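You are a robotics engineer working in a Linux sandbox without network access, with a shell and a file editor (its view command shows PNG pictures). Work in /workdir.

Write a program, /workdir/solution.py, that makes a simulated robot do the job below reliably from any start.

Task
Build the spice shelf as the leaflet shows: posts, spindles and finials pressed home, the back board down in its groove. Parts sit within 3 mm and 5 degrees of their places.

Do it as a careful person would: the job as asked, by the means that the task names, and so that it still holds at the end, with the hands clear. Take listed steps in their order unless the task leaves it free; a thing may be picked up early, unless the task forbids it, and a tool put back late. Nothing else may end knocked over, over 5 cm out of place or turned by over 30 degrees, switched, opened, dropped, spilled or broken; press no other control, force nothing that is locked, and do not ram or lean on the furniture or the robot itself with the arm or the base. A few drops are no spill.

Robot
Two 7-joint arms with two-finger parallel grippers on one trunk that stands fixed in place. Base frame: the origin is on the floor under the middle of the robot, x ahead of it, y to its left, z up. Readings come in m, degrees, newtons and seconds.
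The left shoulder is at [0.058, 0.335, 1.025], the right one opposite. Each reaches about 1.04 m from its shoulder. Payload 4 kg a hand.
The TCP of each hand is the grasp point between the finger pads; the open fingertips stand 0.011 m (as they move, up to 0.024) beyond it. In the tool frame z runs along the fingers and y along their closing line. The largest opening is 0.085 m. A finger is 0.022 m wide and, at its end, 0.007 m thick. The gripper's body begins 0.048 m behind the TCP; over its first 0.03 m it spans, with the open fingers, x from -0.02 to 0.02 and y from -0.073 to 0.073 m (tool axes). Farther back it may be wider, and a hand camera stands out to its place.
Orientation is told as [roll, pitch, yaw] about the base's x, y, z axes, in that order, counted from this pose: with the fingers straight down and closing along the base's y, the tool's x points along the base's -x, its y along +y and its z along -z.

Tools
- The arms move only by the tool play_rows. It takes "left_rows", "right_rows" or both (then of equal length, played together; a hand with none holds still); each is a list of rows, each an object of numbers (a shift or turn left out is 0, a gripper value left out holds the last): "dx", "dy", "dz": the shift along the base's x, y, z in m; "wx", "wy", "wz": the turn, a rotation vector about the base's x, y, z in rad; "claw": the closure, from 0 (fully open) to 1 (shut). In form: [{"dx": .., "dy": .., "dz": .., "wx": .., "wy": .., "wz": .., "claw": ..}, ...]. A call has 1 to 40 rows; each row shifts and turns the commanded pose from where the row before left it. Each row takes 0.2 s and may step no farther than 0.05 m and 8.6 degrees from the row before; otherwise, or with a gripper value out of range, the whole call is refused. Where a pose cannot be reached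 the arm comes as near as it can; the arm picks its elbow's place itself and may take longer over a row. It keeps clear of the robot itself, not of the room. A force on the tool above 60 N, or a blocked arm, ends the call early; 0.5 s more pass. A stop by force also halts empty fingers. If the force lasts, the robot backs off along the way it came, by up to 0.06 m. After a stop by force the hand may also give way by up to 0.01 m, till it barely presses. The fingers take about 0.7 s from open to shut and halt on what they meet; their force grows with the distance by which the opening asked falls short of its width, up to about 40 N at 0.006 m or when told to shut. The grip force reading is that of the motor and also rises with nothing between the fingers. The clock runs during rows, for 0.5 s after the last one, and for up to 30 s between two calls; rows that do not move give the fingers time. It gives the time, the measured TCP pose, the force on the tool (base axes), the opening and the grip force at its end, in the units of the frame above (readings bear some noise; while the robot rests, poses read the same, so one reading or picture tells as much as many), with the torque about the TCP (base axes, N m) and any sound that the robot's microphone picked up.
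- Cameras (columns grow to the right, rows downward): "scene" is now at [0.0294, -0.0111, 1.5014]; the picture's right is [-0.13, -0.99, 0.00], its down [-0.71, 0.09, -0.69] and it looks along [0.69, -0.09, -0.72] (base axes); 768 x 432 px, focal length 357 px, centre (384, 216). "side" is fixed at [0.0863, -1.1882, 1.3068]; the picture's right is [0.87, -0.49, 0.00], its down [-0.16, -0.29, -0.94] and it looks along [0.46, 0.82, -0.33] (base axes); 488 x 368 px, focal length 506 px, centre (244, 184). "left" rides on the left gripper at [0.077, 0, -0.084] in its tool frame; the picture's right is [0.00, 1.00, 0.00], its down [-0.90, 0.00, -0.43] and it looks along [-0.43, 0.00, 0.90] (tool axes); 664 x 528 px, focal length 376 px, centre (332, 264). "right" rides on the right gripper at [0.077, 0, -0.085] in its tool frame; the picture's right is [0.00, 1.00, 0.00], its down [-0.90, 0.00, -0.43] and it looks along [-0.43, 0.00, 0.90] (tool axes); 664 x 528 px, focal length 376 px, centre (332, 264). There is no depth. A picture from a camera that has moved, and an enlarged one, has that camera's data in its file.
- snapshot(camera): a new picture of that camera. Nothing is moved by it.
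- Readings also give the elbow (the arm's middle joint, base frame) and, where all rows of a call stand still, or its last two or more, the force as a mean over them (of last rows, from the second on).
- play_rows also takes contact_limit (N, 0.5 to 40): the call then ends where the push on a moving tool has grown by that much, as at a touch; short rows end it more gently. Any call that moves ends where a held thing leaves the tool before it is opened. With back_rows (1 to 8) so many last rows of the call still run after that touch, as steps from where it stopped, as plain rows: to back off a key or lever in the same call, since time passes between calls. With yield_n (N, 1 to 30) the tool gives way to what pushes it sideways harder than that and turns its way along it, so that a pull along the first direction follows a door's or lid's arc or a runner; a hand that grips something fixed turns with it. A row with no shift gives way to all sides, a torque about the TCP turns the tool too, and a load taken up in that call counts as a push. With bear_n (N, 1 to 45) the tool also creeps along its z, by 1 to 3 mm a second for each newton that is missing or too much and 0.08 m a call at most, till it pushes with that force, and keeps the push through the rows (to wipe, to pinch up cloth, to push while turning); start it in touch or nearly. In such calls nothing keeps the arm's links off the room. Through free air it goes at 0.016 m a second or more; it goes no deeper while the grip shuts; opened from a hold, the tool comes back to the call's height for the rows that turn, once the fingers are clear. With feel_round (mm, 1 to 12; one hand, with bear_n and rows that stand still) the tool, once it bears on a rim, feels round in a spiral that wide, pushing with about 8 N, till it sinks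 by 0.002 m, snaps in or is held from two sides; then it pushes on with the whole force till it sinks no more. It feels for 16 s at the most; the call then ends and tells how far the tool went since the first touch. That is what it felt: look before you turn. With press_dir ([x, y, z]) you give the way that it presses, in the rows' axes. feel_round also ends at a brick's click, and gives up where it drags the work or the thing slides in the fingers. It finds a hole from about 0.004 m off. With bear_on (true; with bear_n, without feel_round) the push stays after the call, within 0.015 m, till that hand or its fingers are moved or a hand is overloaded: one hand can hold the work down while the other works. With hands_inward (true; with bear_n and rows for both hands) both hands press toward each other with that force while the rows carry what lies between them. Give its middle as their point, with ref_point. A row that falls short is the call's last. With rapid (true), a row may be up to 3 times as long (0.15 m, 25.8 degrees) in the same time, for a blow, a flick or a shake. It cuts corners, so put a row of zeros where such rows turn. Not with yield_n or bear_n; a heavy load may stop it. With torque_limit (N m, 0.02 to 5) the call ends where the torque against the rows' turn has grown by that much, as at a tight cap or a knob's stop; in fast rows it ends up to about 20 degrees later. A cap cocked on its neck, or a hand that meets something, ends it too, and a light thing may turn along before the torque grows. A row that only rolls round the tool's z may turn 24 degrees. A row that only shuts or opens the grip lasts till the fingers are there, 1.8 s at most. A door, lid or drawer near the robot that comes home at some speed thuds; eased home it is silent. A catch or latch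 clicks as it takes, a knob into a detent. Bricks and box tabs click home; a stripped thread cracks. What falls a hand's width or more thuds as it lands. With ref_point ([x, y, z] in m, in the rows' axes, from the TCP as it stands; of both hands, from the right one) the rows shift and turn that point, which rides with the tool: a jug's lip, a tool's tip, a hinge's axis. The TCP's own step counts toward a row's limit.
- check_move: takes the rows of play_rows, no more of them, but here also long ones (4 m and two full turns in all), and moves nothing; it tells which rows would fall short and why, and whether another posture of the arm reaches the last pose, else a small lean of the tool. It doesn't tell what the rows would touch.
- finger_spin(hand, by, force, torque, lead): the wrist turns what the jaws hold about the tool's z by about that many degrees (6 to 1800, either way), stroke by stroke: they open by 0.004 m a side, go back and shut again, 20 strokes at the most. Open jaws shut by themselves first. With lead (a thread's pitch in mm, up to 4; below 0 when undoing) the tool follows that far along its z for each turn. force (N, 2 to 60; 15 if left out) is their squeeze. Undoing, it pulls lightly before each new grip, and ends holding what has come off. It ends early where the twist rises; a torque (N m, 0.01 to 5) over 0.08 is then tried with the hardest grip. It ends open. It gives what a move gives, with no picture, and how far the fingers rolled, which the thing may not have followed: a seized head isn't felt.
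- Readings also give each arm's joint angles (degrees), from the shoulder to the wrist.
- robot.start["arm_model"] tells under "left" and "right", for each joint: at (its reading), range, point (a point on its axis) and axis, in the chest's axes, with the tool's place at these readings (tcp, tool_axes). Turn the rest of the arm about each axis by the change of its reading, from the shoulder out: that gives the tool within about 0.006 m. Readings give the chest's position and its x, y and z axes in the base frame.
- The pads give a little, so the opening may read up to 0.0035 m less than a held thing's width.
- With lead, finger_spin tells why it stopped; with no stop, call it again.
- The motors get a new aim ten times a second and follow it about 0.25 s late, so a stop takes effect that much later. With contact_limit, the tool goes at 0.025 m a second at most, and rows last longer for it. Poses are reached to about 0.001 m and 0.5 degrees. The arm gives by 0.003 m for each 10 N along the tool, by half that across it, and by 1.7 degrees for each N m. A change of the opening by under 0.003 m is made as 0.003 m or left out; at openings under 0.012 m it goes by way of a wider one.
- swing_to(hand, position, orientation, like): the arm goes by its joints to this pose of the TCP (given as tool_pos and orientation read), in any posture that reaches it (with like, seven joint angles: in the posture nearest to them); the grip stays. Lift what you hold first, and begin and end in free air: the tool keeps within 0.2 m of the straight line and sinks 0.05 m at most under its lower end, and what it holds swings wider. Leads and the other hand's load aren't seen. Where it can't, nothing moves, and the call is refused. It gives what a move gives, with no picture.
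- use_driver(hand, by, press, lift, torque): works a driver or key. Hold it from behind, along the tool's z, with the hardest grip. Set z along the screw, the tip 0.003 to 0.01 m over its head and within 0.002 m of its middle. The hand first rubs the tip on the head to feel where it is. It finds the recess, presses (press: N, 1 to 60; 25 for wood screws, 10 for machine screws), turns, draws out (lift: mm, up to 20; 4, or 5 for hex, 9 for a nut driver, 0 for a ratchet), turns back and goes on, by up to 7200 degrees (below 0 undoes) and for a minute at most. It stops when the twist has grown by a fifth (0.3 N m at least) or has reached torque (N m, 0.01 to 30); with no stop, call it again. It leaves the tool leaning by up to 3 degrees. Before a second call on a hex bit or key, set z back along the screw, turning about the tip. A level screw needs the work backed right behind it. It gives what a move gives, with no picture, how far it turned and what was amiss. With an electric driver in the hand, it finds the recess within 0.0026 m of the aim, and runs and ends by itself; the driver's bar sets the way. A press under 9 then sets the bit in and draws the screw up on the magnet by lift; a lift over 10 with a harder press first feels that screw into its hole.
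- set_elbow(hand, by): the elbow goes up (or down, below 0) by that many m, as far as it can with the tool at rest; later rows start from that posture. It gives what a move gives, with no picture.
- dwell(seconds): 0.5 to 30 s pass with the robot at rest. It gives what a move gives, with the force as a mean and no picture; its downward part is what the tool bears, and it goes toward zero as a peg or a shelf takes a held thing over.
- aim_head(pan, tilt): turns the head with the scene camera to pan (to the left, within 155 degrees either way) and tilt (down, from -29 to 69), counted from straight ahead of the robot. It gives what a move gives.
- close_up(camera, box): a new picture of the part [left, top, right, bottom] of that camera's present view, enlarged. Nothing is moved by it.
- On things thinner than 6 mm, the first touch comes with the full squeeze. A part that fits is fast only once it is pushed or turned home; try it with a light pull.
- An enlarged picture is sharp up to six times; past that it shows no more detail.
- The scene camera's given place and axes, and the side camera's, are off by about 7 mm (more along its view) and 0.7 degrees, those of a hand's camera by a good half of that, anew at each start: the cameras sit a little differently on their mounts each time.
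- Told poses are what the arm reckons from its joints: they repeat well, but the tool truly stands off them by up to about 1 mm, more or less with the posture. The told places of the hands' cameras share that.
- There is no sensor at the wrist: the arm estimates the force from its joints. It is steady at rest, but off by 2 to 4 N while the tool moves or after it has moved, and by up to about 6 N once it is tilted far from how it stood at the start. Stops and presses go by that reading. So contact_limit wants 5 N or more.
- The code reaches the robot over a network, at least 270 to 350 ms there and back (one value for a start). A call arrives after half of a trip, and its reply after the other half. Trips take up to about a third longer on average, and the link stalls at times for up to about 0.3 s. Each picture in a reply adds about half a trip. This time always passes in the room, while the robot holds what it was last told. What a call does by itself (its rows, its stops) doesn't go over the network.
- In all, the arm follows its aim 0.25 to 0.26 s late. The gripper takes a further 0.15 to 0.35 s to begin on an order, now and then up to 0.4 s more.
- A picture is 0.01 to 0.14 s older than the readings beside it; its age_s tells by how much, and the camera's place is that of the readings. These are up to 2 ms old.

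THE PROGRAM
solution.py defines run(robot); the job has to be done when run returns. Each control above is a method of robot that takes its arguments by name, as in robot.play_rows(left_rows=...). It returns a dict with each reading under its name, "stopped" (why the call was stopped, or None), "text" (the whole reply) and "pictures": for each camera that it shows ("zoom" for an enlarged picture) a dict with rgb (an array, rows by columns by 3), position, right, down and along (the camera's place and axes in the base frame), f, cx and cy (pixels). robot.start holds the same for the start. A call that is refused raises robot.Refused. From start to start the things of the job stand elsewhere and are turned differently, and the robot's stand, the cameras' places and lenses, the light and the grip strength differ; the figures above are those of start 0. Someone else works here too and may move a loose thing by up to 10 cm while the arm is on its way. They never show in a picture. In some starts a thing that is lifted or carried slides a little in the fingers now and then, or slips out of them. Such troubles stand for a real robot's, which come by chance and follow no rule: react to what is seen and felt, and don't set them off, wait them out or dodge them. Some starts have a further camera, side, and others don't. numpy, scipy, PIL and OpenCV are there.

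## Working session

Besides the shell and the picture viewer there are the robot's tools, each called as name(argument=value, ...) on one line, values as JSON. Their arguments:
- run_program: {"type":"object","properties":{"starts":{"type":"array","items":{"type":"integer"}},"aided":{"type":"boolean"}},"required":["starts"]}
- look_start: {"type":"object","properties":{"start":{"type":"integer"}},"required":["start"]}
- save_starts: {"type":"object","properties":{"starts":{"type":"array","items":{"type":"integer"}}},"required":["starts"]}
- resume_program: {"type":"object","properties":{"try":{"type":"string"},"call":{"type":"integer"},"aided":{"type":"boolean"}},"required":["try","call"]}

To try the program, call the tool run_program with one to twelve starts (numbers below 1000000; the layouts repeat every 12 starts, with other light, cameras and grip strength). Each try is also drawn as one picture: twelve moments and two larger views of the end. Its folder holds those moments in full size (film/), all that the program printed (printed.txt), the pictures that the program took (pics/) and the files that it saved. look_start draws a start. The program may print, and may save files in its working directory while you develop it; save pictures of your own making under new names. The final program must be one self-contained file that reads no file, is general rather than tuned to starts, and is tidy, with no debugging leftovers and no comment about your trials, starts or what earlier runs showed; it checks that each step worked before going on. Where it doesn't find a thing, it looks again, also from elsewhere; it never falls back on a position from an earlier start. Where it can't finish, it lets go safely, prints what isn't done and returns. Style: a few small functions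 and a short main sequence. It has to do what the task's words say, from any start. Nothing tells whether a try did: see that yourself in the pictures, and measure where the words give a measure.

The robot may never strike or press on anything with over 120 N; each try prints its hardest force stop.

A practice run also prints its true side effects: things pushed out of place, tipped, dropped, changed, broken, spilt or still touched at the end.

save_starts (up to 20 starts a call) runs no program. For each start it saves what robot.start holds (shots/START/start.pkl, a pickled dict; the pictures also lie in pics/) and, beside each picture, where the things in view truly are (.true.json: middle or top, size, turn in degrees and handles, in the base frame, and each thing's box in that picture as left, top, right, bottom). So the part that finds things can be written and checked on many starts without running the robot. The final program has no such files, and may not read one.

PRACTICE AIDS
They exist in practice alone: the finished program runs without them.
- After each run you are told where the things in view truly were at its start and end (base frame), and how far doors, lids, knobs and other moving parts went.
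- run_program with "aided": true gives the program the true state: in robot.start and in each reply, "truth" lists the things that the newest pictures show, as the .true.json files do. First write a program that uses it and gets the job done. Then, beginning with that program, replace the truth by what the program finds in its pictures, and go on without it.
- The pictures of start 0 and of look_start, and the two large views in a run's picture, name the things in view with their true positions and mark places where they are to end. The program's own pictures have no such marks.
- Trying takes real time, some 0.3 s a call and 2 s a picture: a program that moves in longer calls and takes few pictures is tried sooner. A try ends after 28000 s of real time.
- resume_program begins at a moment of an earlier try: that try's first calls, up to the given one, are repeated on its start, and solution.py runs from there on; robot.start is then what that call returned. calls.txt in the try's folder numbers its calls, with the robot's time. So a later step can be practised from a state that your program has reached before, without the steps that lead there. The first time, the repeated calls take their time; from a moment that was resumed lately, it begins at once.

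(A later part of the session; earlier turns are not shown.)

```bash
cd /workdir && cat lg.sh; ./lg.sh runs/030_start767 | cut -c1-700 | head -80
```

```text
#!/bin/bash
# compact log; $2 = first line, $3 = last
grep -v -e '^      ' -e '^    grip' -e '^    view' -e swing -e '^kit' -e FOUND -e inhand -e '^   pick' -e '^   rail holes' $1/log.txt | awk '(!/adjust/) && (!/^    play/ || (/stopped|reach|DROP|pop|thud|crack/ && !/as much as was asked/))' | python3 -c "
import sys,re
out=[]
for l in sys.stdin:
    l=re.sub(r'; the commanded pose.*|\((right|left) hand\)| q \[[^]]*\]| off \[[^]]*\] \[[^]]*\]|the (left|right) tool went since the first touch:|stopped in row \d+ :','',l.strip())
    l=re.sub(r'(\d)\.(?=[ \]])',r'\1',l);l=re.sub(r'\[ +','[',re.sub(r' +',' ',l)).replace(' ]',']')
    n=[abs(float(x)) for x in re.findall(r'-?\d+\.?\d*',l)]
    if l.startswith('shift') and max(n)<2.5 or l.startswith('follow') and max(n)<1.5 or l.startswith('holes') and n[0]>0 or l.startswith('took') or l.startswith('touch') and max(n)<3: continue
    if l.startswith('pressed') and 'True' in l: l='SNAP'
    l=re.sub(r'^PLAN (\w)\w*( board)? (\w)\w* (\w+) w\d+ cost (\S+) part',r'\n\1\3 \4 \5',l).replace(' [0 0 1]','').replace('direct ','').replace('it sank and bears again, or is held from two sides','sank')
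    l=re.sub(r'play DROPPED . (t \S+ p \[[^]]*\]).*?(left the tool)?$',r'DROP \1 \2',l)
    out.append(l[:200])
L=';'.join(out).replace(';\n','\n').split('\n')
a=sys.argv[1:];print('\n'.join(L[int(a[0]) if a else 0:int(a[1]) if len(a)>1 else None]))
" $2 $3
SEEN 7 post None [55 -432 -20] err [3 -8 -12] 0
pr relay 7.8 [81 -226 -8] [0.37 -0.93 0]
pr 3.1 [-80 -360 -8] [-0.03 -1 0];shift [10.2 -0.2 0];likely [[-69, -361, -8]];holes 0;holes 0;holes 0;holes 0;SURVEY 13 3 [-68 -360 -8] [-0.03 -1 0] [0.82 0.44] 0.243
pr 3.2 [-68 -360 -8] [-0.03 -1 0];follow [2.9 1.7] 0.03;touch [0.6 0.2 -4.6];pressed [0.8 0.2 -4.7] False
pl 0.6 [-38 162 24];follow [-1.5 -0.6] -0.01;SEEN 17 post False [-38 162 29] err [29 13 36] -90;SEEN 18 post False [-38 162 29] err [29 13 36] -90;likely [[-61, 152, 7]];SURVEY 22 3 [-62 152 -8] [-0.92 -0.4 -0] [0.66 0.41] 0.253
rr 2.6 [-111 0 0];RAIL 26 [-176.9 -0 -19.4] [-0 89 0] [(array([-181., -38., -24]), 0)]
pr relay 11.8 [-62 152 -8] [-0.92 -0.4 -0]
pr 3.1 [-80 -360 -8] [0.03 1 0];touch [0.1 0.1 -6.2];pressed [0.2 0.2 -6.2] False
pl 0.6 [-38 162 24];SEEN 31 post False [-38 162 29] err [34 10 36] -90;SEEN 32 post False [-38 162 29] err [34 10 36] -90;likely [[-66, 154, 4]];SURVEY 36 3 [-67 154 -8] [-0.96 -0.28 -0] [0.7 0.44] 0.242
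pr relay 9.0 [-67 154 -8] [-0.96 -0.28 -0];DROP t 401.6 p [-78.4 -332.9 34.2] left the tool;The post has slipped out of the fingers.;likely [[-131, -379, -8]];holes 0;holes 0;unwind [-76 79 -83 89 32 59 71];unwound [36 10 47 96 -32 25 30];holes 0;holes 0;holes 0;holes 0;SURVEY 41 3 [-131 -378 -8] [-0.74 0.68 0] [0.81 0.45] 0.265
pl 3.7 [-131 -378 -8] [-0.74 0.68 0];touch [0.6 0 -7.2];pressed [0.6 0 -7.2] False
pl 0.1 [-38 162 24];SEEN 45 post True [-35 156 29] err [4 1 8] 0;shift [2.7 -5.5 0];likely [];SURVEY 49 3 [-39 156 15] [-0 -0.01 1] [0.79 0.39] 0.068
pl 0.5 [-39 156 15] [-0 -0.01 1];unwind [-42 86 -91 66 41 70 68];unwound [37 10 48 96 -32 25 30];touch [-0.1 0.2 -5.9];pressed [0 0.1 -5.9] False
pl 0.1 [-38 162 24];SEEN 53 post False [-38 162 29] err [-1 26 16] -59;SEEN 54 post False [-38 162 29] err [-1 25 16] -59;likely [];unwind [75 79 83 71 -30 65 -72];unwound [36 10 47 96 -31 25 29];SURVEY 58 3 [-37 141 11] [0.03 -0.86 0.51] [0.77 0.33] 0.22
pl relay 7.5 [-37 141 11] [0.03 -0.86 0.51]
pl 3.2 [-80 -360 -8] [-0.47 0.88 0];pressed [1.7 -0.2 -2.4] False
pl 0.1 [-38 162 24];SEEN 63 post False [-38 162 29] err [5 25 16] -59;SEEN 64 post False [-38 162 29] err [5 25 16] -59;likely [];SURVEY 68 3 [-43 141 11] [-0.17 -0.85 0.5] [0.73 0.32] 0.2
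pl relay 7.3 [-43 141 11] [-0.17 -0.85 0.5]
pl 3.2 [-80 -360 -8] [-0.47 0.88 0];pressed [0.8 -0.7 -2.9] False
pl 0.1 [-38 162 24];SEEN 73 post False [-38 162 29] err [-1 2 8] 0;SEEN 74 post True [-36 160 29] err [1 0 8] 0
pl 0.1 [-36 160 24];tamp [-0.7 0.3 -6.2];tamped [-0.6 0.3 -6] False;likely [[-36, 160, 24]];SURVEY 79 3 [-37 160 15] [-0 0 1] [0.76 0.37] 0.077
pl 0.5 [-37 160 15] [-0 0 1];touch [0.4 -0.2 -5.6];pressed [0.5 -0.3 -5.6] False
pl 0.1 [-38 162 24];SEEN 83 post False [-38 162 29] err [-31 -4 34] -97;SEEN 84 post False [-38 162 29] err [-31 -4 34] -97;likely [[-13, 165, 10]];SURVEY 88 3 [-12 164 -6] [0.94 0.32 -0.12] [0.84 0.4] 0.234;Traceback (most recent call last):;File "solution.py", line 1721, in run;step(bench, *arguments);~~~~^^^^^^^^^^^^^^^^^^^;File "solution.py", line 1563, in fit_turned;plan = choose(bench, kind, seat);File "solution.py", line 1541, in choose;raise Unfinished(f"no {kind.name} can be {'gripped' if parts else 'found'}");<run_path>.Unfinished: no post can be gripped;;Stopped: no post can be gripped. Not done: the corner posts, the spindles, the rail, the finials, the back board.
```

```bash
cd /workdir && cat src/a_base.py src/b_kit.py
```

```text
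"""Builds the spice shelf of the leaflet: posts, spindles, rail, finials and back board.

Everything is reckoned in the kit's frame: the origin is the middle of the shelf board's top,
x points from the rail toward the back board, y along the shelf to the left and z up (metres).
"""
import contextlib
import itertools

import cv2
import numpy as np
from scipy.ndimage import gaussian_filter1d
from scipy.optimize import least_squares, minimize
from scipy.spatial.transform import Rotation

X, Y, Z = np.eye(3)


class Unfinished(Exception):
    """A step can't be done."""


class Dropped(Exception):
    """The part has left the fingers."""


# ---------------------------------------------------------------- the kit's dimensions

SHELF_HEIGHT, TRAY, TABLE = 0.77, -0.018, -0.030
HOLE_Y = np.array([-0.162, -0.12, -0.08, -0.04, 0.0, 0.04, 0.08, 0.12, 0.162])
HOLES = np.array([[-0.038, y, 0.0] for y in HOLE_Y])
HOLE_RADII = np.where(abs(HOLE_Y) > 0.15, 0.005, 0.0032)
SHOULDER, RAIL_THICKNESS, GROOVE_DEPTH = 0.045, 0.012, 0.01
RAIL_HOLES = HOLES * Y + RAIL_THICKNESS * Z
RAIL_RADII = np.where(abs(HOLE_Y) > 0.15, 0.0045, 0.0036)
RAIL_REST, RAIL_HOME = np.array([-0.11, 0, -0.006]), np.array([-0.038, 0, SHOULDER])
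BOARD_REST, BOARD_HOME = np.array([0.11, 0, TRAY]), np.array([0.0375, 0, -GROOVE_DEPTH])
SPINDLE_RESTS = np.array([(-0.04, y, -0.006) for y in (0.232, 0.278, 0.324, 0.37)]
                         + [(0.035, y, -0.006) for y in (0.255, 0.301, 0.347)])
# Boxes as x from, x to, y from, y to, top. First those that a part can lie on: the shelf, the tray, the
# table, the holders, the cleats and the blocks. Then the pegs.
FLOORS = np.array(
    [(-0.055, 0.055, -0.18, 0.18, 0), (-0.145, 0.145, -0.42, 0.42, TRAY), (-1, 1, -1, 1, TABLE),
     (0.02, 0.05, -0.36, -0.24, -0.006), (-0.055, -0.025, 0.21, 0.392, -0.006), (0.02, 0.05, 0.233, 0.369, -0.006),
     (-0.02, 0.02, -0.194, 0.194, -0.006)]
    + [(-0.068, 0.068, y - 0.023, y + 0.023, -0.006) for y in (-0.127, 0.127)]
    + [(-0.132, -0.088, y - 0.008, y + 0.008, -0.006) for y in (-0.06, 0.06)]
    + [(0.088, 0.132, y - 0.012, y + 0.012, 0.002) for y in (-0.12, 0.12)])
FIXTURES = np.r_[FLOORS, [(-0.045, -0.039, y - 0.003, y + 0.003, -0.009) for y in (-0.27, -0.33)]]


# ---------------------------------------------------------------- geometry

def unit(v):
    return v / np.linalg.norm(v, axis=-1, keepdims=True)


def turn(rotvec):
    return Rotation.from_rotvec(rotvec).as_matrix()


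def rotvec(R):
    return Rotation.from_matrix(R).as_rotvec()


def frame(R=np.eye(3), p=(0, 0, 0)):
    T = np.eye(4)
    T[:3, :3], T[:3, 3] = R, p
    return T


def inverse(T):
    return frame(T[:3, :3].T, -T[:3, :3].T @ T[:3, 3])


def apply(T, points):
    return np.asarray(points) @ T[:3, :3].T + T[:3, 3]


def shifted(T, by):
    return frame(T[:3, :3], T[:3, 3] + by)


def withdrawn(tool, distance):
    """The tool's pose drawn upward, in the plane between its fingers."""
    return shifted(tool, distance * unit(Z - tool[2, 1] * tool[:3, 1]))


def pivoted(T, rotation, point):
    return frame(turn(rotation), point) @ shifted(T, -point)


def heading(degrees):
    return np.array([np.cos(np.radians(degrees)), np.sin(np.radians(degrees)), 0.0])


def azimuth_of(v):
    return np.degrees(np.arctan2(v[1], v[0]))


def leaning(azimuth, tilt, roll=0.0):
    """Tool axes with the fingers leaning toward azimuth; at roll 0 the camera is on top."""
    a, t, r = np.radians([azimuth, tilt, roll])
    return turn(a * Z) @ turn(-t * Y) @ np.diag([1.0, -1, -1]) @ turn(r * Z)


def corners(x0, x1, y0, y1, z0, z1):
    return np.array(list(itertools.product((x0, x1), (y0, y1), (z0, z1))))


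def floor_under(points, floors=FLOORS):
    x0, x1, y0, y1, top = np.transpose(floors)
    x, y = points[..., :1], points[..., 1:2]
    return np.where((x0 < x) & (x < x1) & (y0 < y) & (y < y1), top, TABLE).max(-1)


OAK = np.array([corners(*box[:4] + 0.0015 * np.array([-1, 1, -1, 1]), TRAY, box[4]) for box in FLOORS if box[4] > TRAY])
PLAIN_OAK = np.array([corners(*box[:4] + 0.003 * np.array([1, -1, 1, -1]), box[4], box[4])
                      for box in np.r_[[(-0.055, 0.032, -0.18, 0.18, 0)], FLOORS[3:6]]])


class View:
    """A picture with its camera's pose (right, down, along, position)."""

    def __init__(self, picture, correct=lambda T: T):
        axes = np.stack([picture["right"], picture["down"], picture["along"]], 1)
        self.told = frame(Rotation.from_matrix(axes).as_matrix(), picture["position"])
        self.pose = correct(self.told)
        self.f, self.centre = picture["f"], np.array([picture["cx"], picture["cy"]])
        self.rgb = np.asarray(picture["rgb"], np.float32)
        self.size = np.array(self.rgb.shape[1::-1])

    @property
    def eye(self):
        return self.pose[:3, 3]

    def project(self, points, pose=None):
        q = apply(inverse(self.pose if pose is None else pose), points)
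        return self.centre + self.f * q[..., :2] / np.maximum(q[..., 2:], 1e-3)

    def shows(self, points, border=3):
        uv = self.project(points)
        return ((uv > border) & (uv < self.size - border)).all(-1)

    def spot(self, pixel, height):
        """The point at a height that a pixel shows."""
        ray = self.pose[:3, :3] @ np.r_[(pixel - self.centre) / self.f, 1]
        return self.eye + ray * (height - self.eye[2]) / ray[2]

    def sample(self, uv, image=None):
        uv = np.asarray(uv, np.float32) - 0.5
        return cv2.remap(self.rgb if image is None else image, uv[..., 0], uv[..., 1],
                         cv2.INTER_LINEAR, borderMode=cv2.BORDER_REPLICATE)


def grid(low, high, z, step):
    xs, ys = (np.arange(a, b, step) for a, b in zip(low, high))
    return np.stack(np.broadcast_arrays(xs[:, None], ys[None], z), -1)


def tints(rgb):
    """Brightness, redness and yellowness on a log scale: light and colour cast only shift them."""
    r, g, b = np.moveaxis(np.log(rgb + 6.0), -1, 0)
    return np.stack([(r + g) / 2, r - g, g - b], -1).astype(np.float32)


# ---------------------------------------------------------------- finding the kit

def kit_template(points):
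    """Redness and yellowness of the kit at points of its plane, seen from the robot's side."""
    x, y = points[..., 0], abs(points[..., 1])
    tint = np.zeros(x.shape + (2,), np.float32)
    tint[(abs(x + 0.015) < 0.143) & (y < 0.412)] = 0.21, 0.29
    tint[(abs(x + 0.007) < 0.062) & (y < 0.18)] = 0.31, 0.23
    tint[(abs(x + 0.11) < 0.014) & (y < 0.176)] = 0.31, 0.23
    tint[(x > 0.095) & (x < 0.19 - 1.2 * y ** 2) & (y < 0.17)] = -0.05, 0.33
    return tint


def match_kit(view, height):
    """The kit's pose that fits a head picture (base frame) best, and how well it fits."""
    step, best = 0.005, (-1.0, None)
    floor = grid((-0.4, -1.4), (1.5, 1.4), height, step)
    seen = view.sample(view.project(floor), tints(view.rgb))[..., 1:].copy()
    seen[~view.shows(floor)] = 0
    around = grid((-0.52, -0.52), (0.52, 0.52), 0, step)
    for yaw in np.radians(np.arange(-90, 91, 3)):
        points = around @ turn(yaw * Z)
        mask = ((abs(points[..., 0]) < 0.2) & (abs(points[..., 1]) < 0.47)).astype(np.float32)
        model = kit_template(points)
        model = (model - model[mask > 0].mean(0)) * mask[..., None]
        sums = [cv2.matchTemplate(c, mask, cv2.TM_CCORR)
                for c in (seen[..., 0], seen[..., 1], (seen ** 2).sum(-1))]
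        spread = sums[2] - (sums[0] ** 2 + sums[1] ** 2) / mask.sum()
        score = cv2.matchTemplate(seen, model, cv2.TM_CCORR) / np.sqrt(
            (model ** 2).sum() * np.maximum(spread, 0.005 * mask.sum()))
        i, j = np.unravel_index(score.argmax(), score.shape)
        if score[i, j] > best[0]:
            best = score[i, j], frame(turn(yaw * Z), floor[i, j] + (0.52, 0.52, 0))
    return best


def find_kit(robot):
    """The kit's rough pose in the base frame; the head looks round for it if need be."""
    picture = robot.start["pictures"]["scene"]
    for pan in (0, 40, -40, 0):
        score, kit = match_kit(View(picture), SHELF_HEIGHT)
        print('kit', round(score, 2), kit[:3, 3]) #dev
        if score > 0.5:
            return kit
        robot.aim_head(pan=pan, tilt=45)
        picture = robot.snapshot(camera="scene")["pictures"]["scene"]
    raise Unfinished("the kit can't be found")


def find_rim(view, centre, radius, search):
    """The middle of the dark round hole nearest to centre, in its plane; None if it is hidden."""
    step = radius / 12
    points = centre + grid(*np.outer([-1, 1], [search + 1.6 * radius] * 2), 0, step)
    if not view.shows(centre, border=12):
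        return None
    red = np.ascontiguousarray(view.rgb[..., 0])
    apart = np.hypot(*np.mgrid[-18:19, -18:19]) / 12
    inner, outer = (apart < 1) & (apart > 0.4), (apart > 1) & (apart < 1.5)
    kernel = (outer / outer.sum() - inner / inner.sum()).astype(np.float32)
    contrast = cv2.matchTemplate(np.log(view.sample(view.project(points), red) + 8), kernel, cv2.TM_CCORR)
    i, j = np.unravel_index(contrast.argmax(), contrast.shape)
    if contrast[i, j] < 0.2:
        return None
    centre = points[i + 18, j + 18]
    rays = np.array([heading(a) for a in range(0, 360, 8)])
    basis = np.c_[rays[:, :2], np.ones(len(rays))]
    radii = radius + np.linspace(-0.0013, 0.0013, 53)
    for _ in range(2):
        lines = view.sample(view.project(centre + rays[:, None] * radii[:, None]), red)
        rise = np.maximum(gaussian_filter1d(lines, 2, order=1), 0) ** 4 + 1e-9
        edge = rise @ radii / rise.sum(1)
        fit = least_squares(lambda c: basis @ c - edge * 1e3, [0, 0, radius * 1e3], loss="cauchy", f_scale=0.1)
        centre = centre + np.r_[fit.x[:2], 0] / 1e3
    round_enough = np.percentile(abs(fit.fun), 80) < 0.2 and abs(fit.x[2] / 1e3 - radius) < 0.0007
    return centre if round_enough else None


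def find_holes(view, holes, radii, search):
    """Those of the holes that a picture shows, and their pixels."""
    rims = [find_rim(view, hole, radius, search) for hole, radius in zip(holes, radii)]
    seen = [i for i, rim in enumerate(rims) if rim is not None]
    return holes[seen], view.project(np.reshape([rims[i] for i in seen], (-1, 3)))


def fit_holes(view, holes, pixels, slack):
    """The motion that lays holes onto their pixels; slack is its likely shift and turn about their middle."""
    def motion(v):
        return frame(turn(v[3:]), holes.mean(0) + v[:3]) @ frame(p=-holes.mean(0))

    def misses(v):
        return np.r_[(view.project(apply(motion(v * slack), holes)) - pixels).ravel() / 0.4, v]

    return motion(least_squares(misses, np.zeros(6), loss="soft_l1").x * slack)


def dark_spots(view):
    """How much each pixel looks like the middle of a small hole."""
    red, radius = np.log(view.rgb[..., 0] + 8), view.f * 0.003 / view.eye[2]
    spots = cv2.GaussianBlur(red, (0, 0), 1.6 * radius) - cv2.GaussianBlur(red, (0, 0), 0.7 * radius)
    return np.clip(spots, 0, 0.25)


def match_holes(views, holes, low, high, most_yaw):
    """The turn, and the shift within bounds, that lay a pattern of holes onto those in hand pictures."""
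    maps = [cv2.dilate(dark_spots(view), np.ones((5, 5), np.uint8)) for view in views]
    best, yaws = (-1.0, None), np.radians(np.arange(-most_yaw, most_yaw + 0.1, 0.5))
    for yaw, height in itertools.product(yaws, np.arange(low[2], high[2], 0.005)):
        shifts = grid(low[:2], high[:2], height, 0.002).reshape(-1, 1, 3)
        points = holes @ turn(yaw * Z).T + shifts
        score = sum(view.sample(view.project(points), spots) * view.shows(points)
                    for view, spots in zip(views, maps)).sum(1)
        if score.max() > best[0]:
            best = score.max(), frame(turn(yaw * Z), shifts[score.argmax(), 0])
    return best[1]
```

```bash
cd /workdir && cat src/d_arm.py
```

```text
# ---------------------------------------------------------------- one arm

UPPER_ARM, FOREARM, WRIST_TO_TCP = 0.4208, 0.3143, 0.3095
REACH, FULL_REACH, OPEN = 0.727, 0.736, 0.085
CAMERA = frame(np.array([[0, -0.9029, -0.43], [1, 0, 0], [0, -0.43, 0.9029]]), (0.077, 0, -0.0845))
PAD_CORNER = np.array([0.011, 0.0441, -0.0262])
TOOL_DOWN = np.diag([-1.0, 1, -1])


def wrapped(angle):
    return (angle + np.pi) % (2 * np.pi) - np.pi


def fingertip(width):
    return np.interp(width, [0, 0.02, 0.04, 0.06, OPEN], [0.024, 0.0235, 0.0218, 0.0182, 0.011])


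def hand_balls(width):
    """Balls (x, y, z, radius) in the tool's frame that take in the hand; the larger ones with room to spare."""
    h, tip = width / 2, fingertip(width)
    half = [(x, y, tip, 0) for x in np.linspace(-0.011, 0.011, 4) for y in (h, h + 0.007)]
    half += [(x, h + 0.0065, tip - z, 0.0065) for x in (-0.0055, 0.0055) for z in (0.011, 0.019, 0.027, 0.035)]
    half += [(0, h + 0.014, tip - 0.05, 0.017), (0, max(0.035, h + 0.012), tip - 0.072, 0.024),
             (0, 0.035, -0.08, 0.024), (0, 0.013, -0.07, 0.022), (0.055, 0.027, -0.152, 0.028)]
    middle = [(0, 0, -0.105, 0.044), (-0.04, 0, -0.097, 0.03), (0.08, 0, -0.092, 0.03)]
    middle += [(0, 0, -z, 0.055) for z in np.arange(0.15, 0.34, 0.045)]
    return np.r_[half, np.multiply(half, (1, -1, 1, 1)), middle]


def hand_mask(view, tool, width):
    """The pixels of a hand's own picture that its fingers may cover."""
    mask, balls = np.zeros(view.rgb.shape[:2], np.uint8), hand_balls(width)
    balls = balls[(balls[:, 2] > -0.075)]
    points = apply(tool, balls[:, :3])
    for point, uv, radius in zip(points, view.project(points), balls[:, 3]):
        size = view.f * max(radius, 0.002) / np.linalg.norm(point - view.eye)
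        cv2.circle(mask, (int(uv[0]), int(uv[1])), int(1.2 * size), 1, -1)
    return mask > 0


def find_pad(views, camera, side):
    """The pixel of the corner at which an open finger's bright metal meets its dark pad."""
    ends = views[0].project(PAD_CORNER * (1, side, 1) + np.array([0.03 * Z, 0 * Z, -0.005 * X]), camera)
    rim = np.concatenate([np.linspace(a, b, 12)[1:-1] for a, b in zip(ends, ends[1:])])
    outward = np.repeat(unit(np.diff(ends, axis=0))[:, ::-1] * (side, -side), 10, 0)
    shifts = grid((-35, -35), (35, 35), 0, 0.4).reshape(-1, 1, 3)[..., :2]
    light = np.mean([np.log(view.rgb.min(-1) + 20) for view in views], 0)
    rise = views[0].sample(rim + shifts + outward, light) - views[0].sample(rim + shifts - outward, light)
    return ends[1] + shifts[rise.reshape(-1, 2, 10).mean(2).clip(0).prod(1).argmax(), 0]


def sighting(point, R, distance):
    """The tool's pose, with axes R, in which the hand camera looks at a point from that far."""
    camera = frame(R) @ CAMERA
    return frame(R, point - camera[:3, 3] - camera[:3, 2] * distance)


class Arm:
    """Moves one arm and takes its pictures, all in the kit's frame."""

    def __init__(self, robot, side, kit):
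        self.robot, self.side, self.kit = robot, side, kit
        self.sign = 1 if side == "left" else -1
        self.reading = robot.start
        self.mount = np.eye(4)
        self.tray_tint = None
        self.heard, self.load, self.hold, self.picked, self.tried = "", None, None, None, []
        self.base_shoulder = np.add(robot.start["chest position"], robot.start["arm_model"][side]["point"][1])
        self.base_aim = self.base_pose

    def read(self, name):
        return np.array(self.reading[f"{self.side}_{name}"])

    @property
    def base_pose(self):
        R = Rotation.from_euler("xyz", self.read("orientation"), degrees=True).as_matrix()
        return frame(R @ TOOL_DOWN, self.read("tool_pos"))

    @property
    def pose(self):
        return inverse(self.kit) @ self.base_pose

    @property
    def aim(self):
        """Where the tool would be with no load on it."""
        return inverse(self.kit) @ self.base_aim

    @property
    def shoulder(self):
        return apply(inverse(self.kit), self.base_shoulder)

    @property
    def force(self):
        return self.read("ft_force") @ self.kit[:3, :3]

    @property
    def width(self):
        return float(self.read("grip_width"))

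    @property
    def held(self):
        """The pose of the part in the fingers."""
        return self.pose @ self.hold

    @property
    def snapped(self):
        """Whether a part has been heard to snap home, and not to pop out again."""
        return self.heard.rfind("snap") > self.heard.rfind("pop")

    @property
    def wound(self):
        """Whether the elbow or the wrist has turned far toward a stop."""
        return (abs(self.read("joint angles")[2::2]) > (75, 100, 150)).any()

    @property
    def balls(self):
        """Balls that take in the hand and what it holds."""
        points = apply(self.hold, self.load.kind.points) if self.load else np.zeros((0, 3))
        return np.r_[hand_balls(self.width), np.pad(points, ((0, 0), (0, 1)))]

    @property
    def rest(self):
        """A pose out to the side, clear of the other arm's way."""
        return inverse(self.kit) @ frame(leaning(35 * self.sign, 0), (0.39, 0.58 * self.sign, SHELF_HEIGHT + 0.3))

    @property
    def outstretched(self):
        """A pose high over the table with the wrist nearly straight, so that it can turn over on the spot."""
        return inverse(self.kit) @ frame(leaning(0, 55), (0.68, 0.35 * self.sign, SHELF_HEIGHT + 0.42))

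    def bearing(self, point):
        return azimuth_of(point - self.shoulder)

    def strain(self, poses, reach=REACH):
        """How awkward each pose is for the arm; infinite where it is out of reach."""
        x, z = poses[..., :3, 0], poses[..., :3, 2]
        wrist = poses[..., :3, 3] - WRIST_TO_TCP * z - self.shoulder
        far = np.linalg.norm(wrist, axis=-1)
        ahead = wrist / far[..., None]
        across = unit(np.cross(Z, ahead))
        bend = np.clip((far ** 2 + FOREARM ** 2 - UPPER_ARM ** 2) / (2 * far * FOREARM), -1, 1)[..., None]
        forearm = ahead * bend - np.cross(ahead, across) * np.sqrt(1 - bend ** 2)
        pitch = (forearm * z).sum(-1)
        neutral = -across + ((across * z).sum(-1) / (1.001 + pitch))[..., None] * (forearm + z)
        roll = abs(np.degrees(np.arctan2((x * neutral).sum(-1), (poses[..., :3, 1] * neutral).sum(-1))))
        cost = (np.maximum(far - 0.69, 0) / 0.03) ** 2 + (np.maximum(0.42 - far, 0) / 0.1) ** 2 + (roll / 130) ** 4
        return np.where((far < reach) & (far > 0.3) & (pitch > -0.25) & (roll < 150), cost, np.inf)

    def within_reach(self, T):
        """The pose, drawn level toward the shoulder as far as the arm's length calls for."""
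        reach = T[:3, 3] - WRIST_TO_TCP * T[:3, 2] - self.shoulder
        most = np.sqrt(max(REACH ** 2 - reach[2] ** 2, 0.01))
        return shifted(T, reach * (1, 1, 0) * min(most / np.hypot(*reach[:2]) - 1, 0))

    def roll_of(self, T):
        """The tool's lean, and its turn from the camera pointing away from the shoulder."""
        axis = np.cross(-Z, T[:3, 2])
        lean = axis * np.arccos(np.clip(-T[2, 2], -1, 1)) / max(np.linalg.norm(axis), 1e-9)
        camera, out = turn(-lean) @ T[:3, 0], T[:3, 3] - WRIST_TO_TCP * T[:3, 2] - self.shoulder
        bearing = np.arctan2(out[1], out[0])
        return lean, bearing + wrapped(np.arctan2(camera[1], camera[0]) - bearing)

    def line(self, start, end, speed):
        """Poses 0.2 s apart from start to end; the wrist never rolls past its stop."""
        (lean0, yaw0), (lean1, yaw1) = self.roll_of(start), self.roll_of(end)
        if np.linalg.norm(rotvec(start[:3, :3].T @ end[:3, :3])) < 0.6:
            yaw1 = yaw0 + wrapped(yaw1 - yaw0)
        shift = end[:3, 3] - start[:3, 3]
        angle = np.linalg.norm(lean1 - lean0) + abs(yaw1 - yaw0)
        steps = int(np.ceil(max(np.linalg.norm(shift) / (0.2 * speed), angle / 0.14, 1e-6)))
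        return [frame(turn(lean0 + s * (lean1 - lean0)) @ leaning(np.degrees(yaw0 + s * (yaw1 - yaw0)), 0),
                      start[:3, 3] + s * shift) for s in np.arange(1, steps + 1) / steps]

    def call(self, rows, **options):
        self.reading = self.robot.play_rows(**{f"{self.side}_rows": rows}, **options)
        self.heard += self.reading["text"]
        if self.load and (self.width < 0.004 or "left the tool" in self.reading["text"]):
            show(self, '    play DROPPED') #dev
            print(f"The {self.load.kind.name} has slipped out of the fingers.")
            self.load, self.base_aim = None, self.base_pose
            raise Dropped("a part slipped out of the fingers")

    def play(self, poses, loaded=False, **options):
        """Follows the poses; False if the robot stopped on the way. Unless the tool ends loaded,
        the next move is reckoned from where it came to rest."""
        for first in range(0, len(poses), 40):
            path = [self.base_aim] + [self.kit @ T for T in poses[first:first + 40]]
            steps = (np.r_[b[:3, 3] - a[:3, 3], rotvec(b[:3, :3] @ a[:3, :3].T)] for a, b in zip(path, path[1:]))
            self.call([dict(zip(("dx", "dy", "dz", "wx", "wy", "wz"), step.tolist())) for step in steps], **options)
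            self.base_aim = path[-1]
            if self.reading["stopped"]:
                break
        show(self, '    play') #dev
        if self.reading["stopped"] or not loaded:
            self.base_aim = self.base_pose
        return not self.reading["stopped"]

    def move(self, *targets, speed=0.15, **options):
        poses = [self.aim]
        for target in targets:
            poses += self.line(poses[-1], target, speed)
        return self.play(poses[1:] + poses[-1:] * 2, **options)

    def probe(self, shift, force):
        """Goes straight on till the push has grown by a force; True if it came to that."""
        start, along = self.aim, unit(shift)
        if self.move(shifted(start, shift), loaded=True, contact_limit=force):
            return False
        self.base_aim = self.kit @ shifted(start, along * ((self.pose - start)[:3, 3] @ along))
        return True

    def feel(self, force, radius):
        """Bears down and feels round for a hole; True if it found one."""
        self.call([{}] * 10, bear_n=force, feel_round=radius, press_dir=[0, 0, -1])
        self.base_aim = self.base_pose
        show(self, '    feel') #dev
        return self.snapped or "it sank" in self.reading["text"]

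    def push(self, force, floor):
        """Presses down bit by bit, giving way to side loads, till a snap is heard, or the push has
        grown by a force, or the tool is down at a height; then eases off. True if it snapped."""
        free = self.force
        for _ in range(20):
            load = self.force - free
            print('      push', load.round(1), mm(self.pose[:3, 3] - (0, 0, floor)), mm(self.aim[:3, 3] - self.pose[:3, 3])) #dev
            if self.snapped or load[2] > force or self.pose[2, 3] < floor:
                break
            self.play([shifted(self.aim, 0.0003 * load * (1, 1, 0) - 0.003 * Z)] * 3, loaded=True)
        self.play([self.pose] * 3)
        return self.snapped

    def pull(self, shift, force):
        """Draws the load upward bit by bit, on a straight line however the arm gives; False if it sticks."""
        start, free = self.pose[:3, 3], self.force
        for _ in range(20):
            done = (self.pose[2, 3] - start[2]) / shift[2]
            astray = self.pose[:3, 3] - start - done * shift
            print('      pull', (self.force - free).round(1), round(done, 2), mm(astray), mm(self.aim[:3, 3] - self.pose[:3, 3]), round(self.width * 1e3, 1), self.read('joint angles')[3]) #dev
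            if done >= 1 or (free - self.force)[2] > force:
                break
            self.play([shifted(self.aim, 0.004 * unit(shift) - astray)] * 3, loaded=True)
        self.play([self.pose] * 3)
        return done >= 1

    def rise(self):
        self.move(self.within_reach(withdrawn(self.pose, 0.07)), speed=0.1)

    def grip(self, width):
        self.call([{"claw": float(np.clip(1 - width / OPEN, 0, 1))}])
        show(self, '    grip') #dev

    def swing(self, target):
        """Goes to a pose in free air by the joints, and ends with the elbow up."""
        T = self.kit @ target
        like = [-self.sign * float(azimuth_of(T[:3, 3] - self.base_shoulder)), 20, 0, 85, 0, 75, 0]
        angles = Rotation.from_matrix(T[:3, :3] @ TOOL_DOWN).as_euler("xyz", degrees=True)
        self.reading = self.robot.swing_to(hand=self.side, position=T[:3, 3].tolist(),
                                           orientation=angles.tolist(), like=like)
        self.base_aim = self.base_pose
        show(self, '    swing') #dev

    def look(self):
        reply = self.robot.snapshot(camera=self.side)
        view = View(reply["pictures"][self.side])
        view.told[:3, 3] = self.read("tool_pos") + view.told[:3, :3] @ CAMERA[:3, :3].T @ CAMERA[:3, 3]
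        view.pose = inverse(self.kit) @ view.told @ self.mount
        view.hidden, view.tray_tint = hand_mask(view, self.pose, self.width), self.tray_tint
        record(self, view, reply) #dev
        return view

    def adjust(self, sightings, pads=()):
        """Fits the kit's pose and the camera's mount to the holes and the pads that some pictures show.
        Gives the misfit that is left."""
        def poses(v):
            return self.kit @ frame(turn(v[3] * Z), v[:3]), frame(turn(v[7:]), v[4:7])

        def misses(v):
            kit, mount = poses(v)
            pixels = [view.project(holes, inverse(kit) @ view.told @ mount) - uv for view, holes, uv in sightings]
            pixels += [2 * (view.project([corner], CAMERA @ mount) - uv) for view, corner, uv in pads]
            return np.r_[np.concatenate(pixels).ravel() / 0.4, v[4:7] / 0.004, v[7:] / 0.005]

        fit = least_squares(misses, np.zeros(10), x_scale=1e-3, loss="soft_l1")
        self.kit, self.mount = poses(fit.x)
        print('  adjust', [len(s[1]) for s in sightings], self.kit[:3, 3], np.degrees(rotvec(self.kit[:3, :3]))[2].round(2), mm(self.mount[:3, 3]), np.percentile(abs(fit.fun), 80).round(2), 'CAL' if pads else '') #dev
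        return np.percentile(abs(fit.fun), 80)
```

```bash
cd /workdir && cat src/f_bench.py
```

```text
# ---------------------------------------------------------------- the bench

LOOKOUTS = [np.array([x, y, TRAY]) for x, y in ((-0.01, -0.3), (-0.19, -0.2), (-0.19, 0.1), (-0.01, 0), (-0.01, 0.3),
                                                  (-0.19, 0.38), (-0.12, -0.48), (0.1, -0.2), (0.1, 0.2))]


class Bench:
    """The arms, and what is known of the parts."""

    def __init__(self, robot):
        kit = find_kit(robot)
        self.arms, self.busy = [Arm(robot, side, kit) for side in ("left", "right")], None
        self.lost_at, self.chance = LOOKOUTS[0], np.random.default_rng(0)
        self.rail, self.board = Part(RAIL, frame(p=RAIL_REST)), Part(BOARD, frame(p=BOARD_REST))
        self.leaflet = Part(LEAFLET_ROOM, np.eye(4))
        self.parts = [self.rail, self.board, self.leaflet] + [Part(SPINDLE, SPINDLE.standing(p)) for p in SPINDLE_RESTS]

    def prepare(self):
        for arm in self.arms:
            arm.swing(arm.rest)
        self.arms = [arm for arm in self.arms if np.linalg.norm(arm.shoulder[:2]) < 0.88]
        for arm in self.arms:
            self.use(arm)
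            if not any(self.calibrate(arm, y) for y in (0.03, 0.07, -0.01)):
                raise Unfinished("the shelf's holes can't be made out")
        for kind in (POST, FINIAL):
            self.search(kind)
        for p in self.parts[10:]: print('FOUND', p.kind.name, mm(p.kind.middle(p.pose)), p.pose[:3,2].round(2)) #dev

    def others(self, part):
        return [other for other in self.parts if other is not part]

    def loose(self, kind):
        return [part for part in self.parts if part.kind is kind and not part.built]

    def use(self, arm):
        """Sends the other arm aside, and unwinds this one if need be."""
        if self.busy not in (None, arm):
            self.travel(self.busy, self.busy.rest)
        self.busy = arm
        if arm and arm.wound:
            print('  unwind', arm.read('joint angles').round()) #dev
            self.travel(arm, arm.outstretched)
            with contextlib.suppress(arm.robot.Refused):
                arm.swing(arm.outstretched)
            print('  unwound', arm.read('joint angles').round()) #dev

    def travel(self, arm, target):
        for _ in range(2):
            poses = way(arm, target, self.others(arm.load))
            if arm.play(poses + poses[-1:] * 2):
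                return
            arm.rise()
        raise Unfinished("something is in the arm's way")

    def viewpoint(self, arm, point, distance, side):
        """The cost and the pose of the best look at a point: straight down, or aslant from a side (1 or -1)."""
        angles = (((50, 42), side * np.array([70, 50, 90, 30])) if side
                  else ((25, 32, 40, 48, 56, 64), (0, -30, 30, -60, 60)))
        poses = np.array([sighting(point, leaning(arm.bearing(point) + swing, tilt), distance)
                          for tilt, swing in itertools.product(*angles)])
        costs = arm.strain(poses) + 0.1 * np.arange(len(poses))
        costs[room(poses, hand_balls(OPEN), self.parts) < 0.012] = np.inf
        return costs.min(), poses[costs.argmin()]

    def look_down(self, point, distance=0.3, side=0):
        """A picture from over a point, or None if neither hand gets there."""
        costs = [self.viewpoint(arm, point, distance, side)[0] + 1.5 * (arm is not self.busy)
                 + 3 * np.linalg.norm(point - arm.shoulder) for arm in self.arms]
        if not np.isfinite(min(costs)):
            return None
        arm = self.arms[int(np.argmin(costs))]
        self.use(arm)
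        self.travel(arm, self.viewpoint(arm, point, distance, side)[1])
        if arm.width < 0.08:
            arm.grip(OPEN)
        return self.register(arm.look())

    def calibrate(self, arm, aside):
        """Finds the kit and the camera's mount exactly, from the shelf's holes seen from three sides."""
        point, sightings, arm.mount = np.array([-0.045, aside * arm.sign, 0]), [], np.eye(4)
        for swing, tilt, distance in ((0, 22, 0.27), (75, 25, 0.21), (-75, 25, 0.21)):
            self.travel(arm, sighting(point, leaning(arm.bearing(point) + swing, tilt), distance))
            view = arm.look()
            if not sightings:
                holes, doubt = np.r_[HOLES, RAIL_HOLES + RAIL_REST], np.array([0.06, 0.036, 0.03])
                arm.kit = arm.kit @ match_holes([view], holes, -doubt, doubt + 0.001 * Z, 4)
                view.pose = inverse(arm.kit) @ view.told
                tray = grid((-0.095, -0.15), (-0.07, 0.15), TRAY, 0.003)
                arm.tray_tint = np.median(view.sample(view.project(tray), tints(view.rgb))[view.shows(tray)], 0)
            sightings.append((view, *find_holes(view, HOLES, HOLE_RADII, 0.014)))
            if len(sightings[-1][1]) < 3:
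                return False
            arm.adjust(sightings)
        views, camera = [view for view, _, _ in sightings], CAMERA @ shifted(arm.mount, -Z * arm.mount[2, 3])
        pads = [(view, PAD_CORNER * (1, side, 1), find_pad(views, camera, side)) for side in (1, -1)]
        miss = arm.adjust(sightings, pads)
        for other in self.arms[self.arms.index(arm) + 1:]:
            other.kit = arm.kit
        return miss < 2.5

    def follow(self, motion, view):
        """Takes account of the kit having slid on the table."""
        motion = frame(turn(rotvec(motion[:3, :3]) * Z), motion[:3, 3] * (1, 1, 0))
        print('  follow', mm(motion[:2, 3]), np.degrees(rotvec(motion[:3, :3]))[2].round(2)) #dev
        view.pose = inverse(motion) @ view.pose
        for arm in self.arms:
            arm.kit = arm.kit @ motion

    def register(self, view):
        """Follows the kit by the open holes of the shelf, or by those of the rail once that is on.
        Till then it follows the rail, too. Gives the picture back."""
        rail = self.rail
        holes, radii = (apply(rail.pose, RAIL_HOLES), RAIL_RADII) if rail.built else (HOLES, HOLE_RADII)
        filled = [part.pose[1, 3] for part in self.parts if part.built and (part.kind is POST or not rail.built)]
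        free = np.array([all(abs(y - other) > 0.01 for other in filled) for y in HOLE_Y])
        for search in (0.01, 0.018):
            seen, pixels = find_holes(view, holes[free], radii[free], search)
            print('  holes', len(seen)) #dev
            if len(seen):
                self.follow(fit_holes(view, seen, pixels, [0.003, 0.003, 0.0007, 0, 0, 0.003]), view)
                break
        if not rail.built:
            rail.pose = locate_rail(view, rail.pose)
        return view

    def evidence(self, view, kind, sought=None):
        evidence = Evidence(view, kind)
        for part in self.others(sought):
            if part.kind in (kind, RAIL) or part.built:
                evidence.blank(part)
        return evidence

    def spotted(self, view, kind):
        """The new parts of a kind that a picture shows, but for any that are just drawn on the leaflet."""
        def in_sight(part):
            ray = np.linspace(np.r_[part.middle, 0], np.r_[view.eye, 0], 30)
            return room(np.eye(4)[None], ray, [self.leaflet], FIXTURES[:0])[0] > 0

        return list(filter(in_sight, detect(self.evidence(view, kind))))

    def missing(self, kind):
        return sum(part.kind is kind for part in self.parts) < kind.count

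    def search(self, kind, closely=False):
        """Looks over the bench, beginning where a part was last lost, till all of a kind are accounted for."""
        for point in [self.lost_at] + sorted(LOOKOUTS, key=lambda point: np.linalg.norm(point - self.lost_at)):
            view = self.missing(kind) and self.look_down(point)
            if view and closely:
                hints = self.spotted(view, kind)
                print('  likely', mm([h.middle for h in hints]).round().astype(int).tolist()) #dev
                for hint in hints:
                    self.survey(kind, hint.middle, [hint])
                if point is self.lost_at:
                    self.survey(kind, point)
            elif view:
                for each in filter(self.missing, (POST, SPINDLE, FINIAL)):
                    self.parts += self.spotted(view, each)
                    for p in self.loose(each): truth_of(self.busy, p) #dev

    def search_behind(self, kind):
        """Sees just where the leaflet stands, and looks past both its ends for a part that has rolled off the tray."""
        views = [view for y in (0.3, -0.3) if (view := self.look_down(np.array([0.25, y, TABLE])))]
        if len(views) == 2:
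            self.leaflet.kind, self.leaflet.pose = LEAFLET, find_leaflet(views)
            print('  LEAFLET', mm(self.leaflet.pose[:3, 3]), self.leaflet.pose[1, 0].round(3)) #dev
        for view in views:
            self.parts += self.spotted(view, kind) if self.missing(kind) else []
            for p in self.loose(kind): truth_of(self.busy, p) #dev

    def survey(self, kind, point, hints=()):
        """Looks at a place from three sides for a missing part, however it lies or leans there."""
        views = [self.look_down(point * (1, 1, 0), 0.25, side) for side in (1, 0, -1) if self.missing(kind)]
        evidences = [self.evidence(view, kind) for view in views if view]
        if len(evidences) > 1:
            pose = triangulate(evidences, point, 0.06, hints)
            print('  SURVEY', _n[0], len(evidences), mm(kind.middle(pose)).round(), pose[:3, 2].round(2), np.mean([e.quality(pose) for e in evidences], 0).round(2), round(MARGIN, 3)) #dev
            if (mean_quality(evidences, pose) > (0.45, 0.2)).all():
                self.parts.append(Part(kind, pose))
                truth_of(self.busy, self.parts[-1]) #dev
        elif evidences:
            self.parts += hints

    def find_rail(self):
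        views = [self.look_down(x * X, 0.28) for x in (-0.08, -0.2, 0.02)]
        self.rail.pose = fallen_rail([self.evidence(view, RAIL, self.rail) for view in views if view])
        print('  RAIL', _n[0], mm(self.rail.middle), np.degrees(rotvec(self.rail.pose[:3, :3])).round(), [(mm(apply(inverse(self.busy.kit), t['centre'])).round(), t['tilt']) for t in self.busy.truth if 'rail' in t['name']]) #dev

    def forget(self, part, near):
        self.parts.remove(part)
        self.lost_at = near * (1, 1, 0)

    def locate(self, part, view):
        """Updates a part's pose from a picture; False if that doesn't show it there."""
        evidence = self.evidence(view, part.kind, part)
        if found := evidence.accepts(pose := evidence.refine(part.pose)):
            part.pose = pose
        truth_of(self.busy, part, found) #dev
        return found

    def staging(self, part, seat):
        """Free places on the tray where a part can be laid, each with the cost of building it in from there."""
        kind, others = part.kind, self.others(part)
        spots = np.array([frame(p=p) for p in grid((-0.1, -0.37), (0.11, 0.38), TRAY, 0.01).reshape(-1, 3)])
        ring = np.array([np.r_[r * heading(a) + 0.008 * Z, 0]
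                         for a in range(0, 360, 15) for r in (0.01, 0.02, 0.03, 0.04)])
        free = spots[room(spots, ring, others) > 0.0065][:, :3, 3]
        goals = []
        for arm in self.arms:
            detour = abs(free[:, 1] - max(part.middle[1], -0.22))
            spot = free[(abs(np.linalg.norm(free - arm.shoulder, axis=1) - 0.65) + 0.3 * detour).argmin()]
            for swing in range(-90, 91, 30):
                laid = Part(kind, kind.lying(spot, arm.bearing(spot) + 180 + swing))
                if laid.level:
                    goals.append((laid.pose, Plan(arm, laid, side_holds(kind), [(seat, 0)], others).cost))
        return [goal for goal in goals if np.isfinite(goal[1])]

    def direct(self, part, holds, seat):
        return cheapest(Plan(arm, part, holds, [(seat, 0.5 * (arm is not self.busy))], self.others(part))
                        for arm in self.arms)

    def plan(self, part, seat):
        """How to build a part in, or else how to lay it on the tray so that this can be done."""
        plan = self.direct(part, side_holds(part.kind), seat)
        if plan and plan.cost < 8 and part.level:
            return plan
        goals = [(pose, cost + 1) for pose, cost in self.staging(part, seat)]
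        plans = [Plan(arm, part, holds(part.kind), goals, self.others(part))
                 for arm in self.arms for holds in (side_holds, end_holds)]
        return cheapest(plans + [plan] * bool(plan and part.level)) or plan

    def plan_shove(self, part):
        """How to push a part that is hemmed in to where it can be gripped; failing that, anywhere but into another."""
        kind, others, plans = part.kind, self.others(part), []
        for toward, distance in itertools.product((Y, -Y, Z, -Z), (0.006, 0.012, 0.025)):
            goal = shifted(part.pose, unit(part.pose[:3, :3] @ toward * (1, 1, 0)) * distance)
            costs = [30 - 200 * distance + 10 * self.chance.random()]
            if room(goal[None], kind.core, others) > -0.002:
                costs += [best_spins(arm, goal, holds(kind), others)[0].min() + 4 * self.chance.random()
                          for arm in self.arms for holds in (side_holds, end_holds)]
            if apart(Part(kind, goal), others) > -0.001:
                plans += [Plan(arm, part, shove_holds(kind, toward), [(goal, min(costs))], others) for arm in self.arms]
        return cheapest(plans)

    def plan_rake(self, part):
        """How to roll a part nearer that lies too far off to be gripped."""
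        return cheapest(Plan(arm, part, rake_holds(part.kind, toward, distance + 0.005),
                             [(part.pose @ frame(p=distance * toward), -500 * distance)], self.others(part))
                        for arm in self.arms for toward in (Y, -Y) for distance in (0.003, 0.007, 0.012, 0.02))

    def plan_rail(self, places):
        """How to lay the rail at the first free one of some places, as nearly flat as can be."""
        others = self.others(self.rail)
        free = [x for x in places if apart(Part(RAIL, resting(RAIL, frame(p=x * X))), others) > 0.002]
        goals = [(resting(RAIL, frame(turn(roll * Y), x * X - turn(roll * Y)[:, 2] * RAIL.centre)), 8 * roll ** 2)
                 for x in free[:1] for roll in np.radians([0, 20, -20, 40, -40, 55, -55, 70, -70])]
        return cheapest(Plan(arm, self.rail, rail_holds(roll, 0.006, (0.009, 0.005, 0.002, -0.002)), goals, others)
                        for arm in self.arms for roll in range(-120, 121, 15))

    def approach(self, plan):
        """Brings the hand over a part and gives a picture from there."""
        showplan(plan) #dev
        self.use(plan.arm)
        plan.arm.grip(plan.holds.opening)
        self.travel(plan.arm, withdrawn(plan.pick, 0.05))
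        return plan.arm.look()
```

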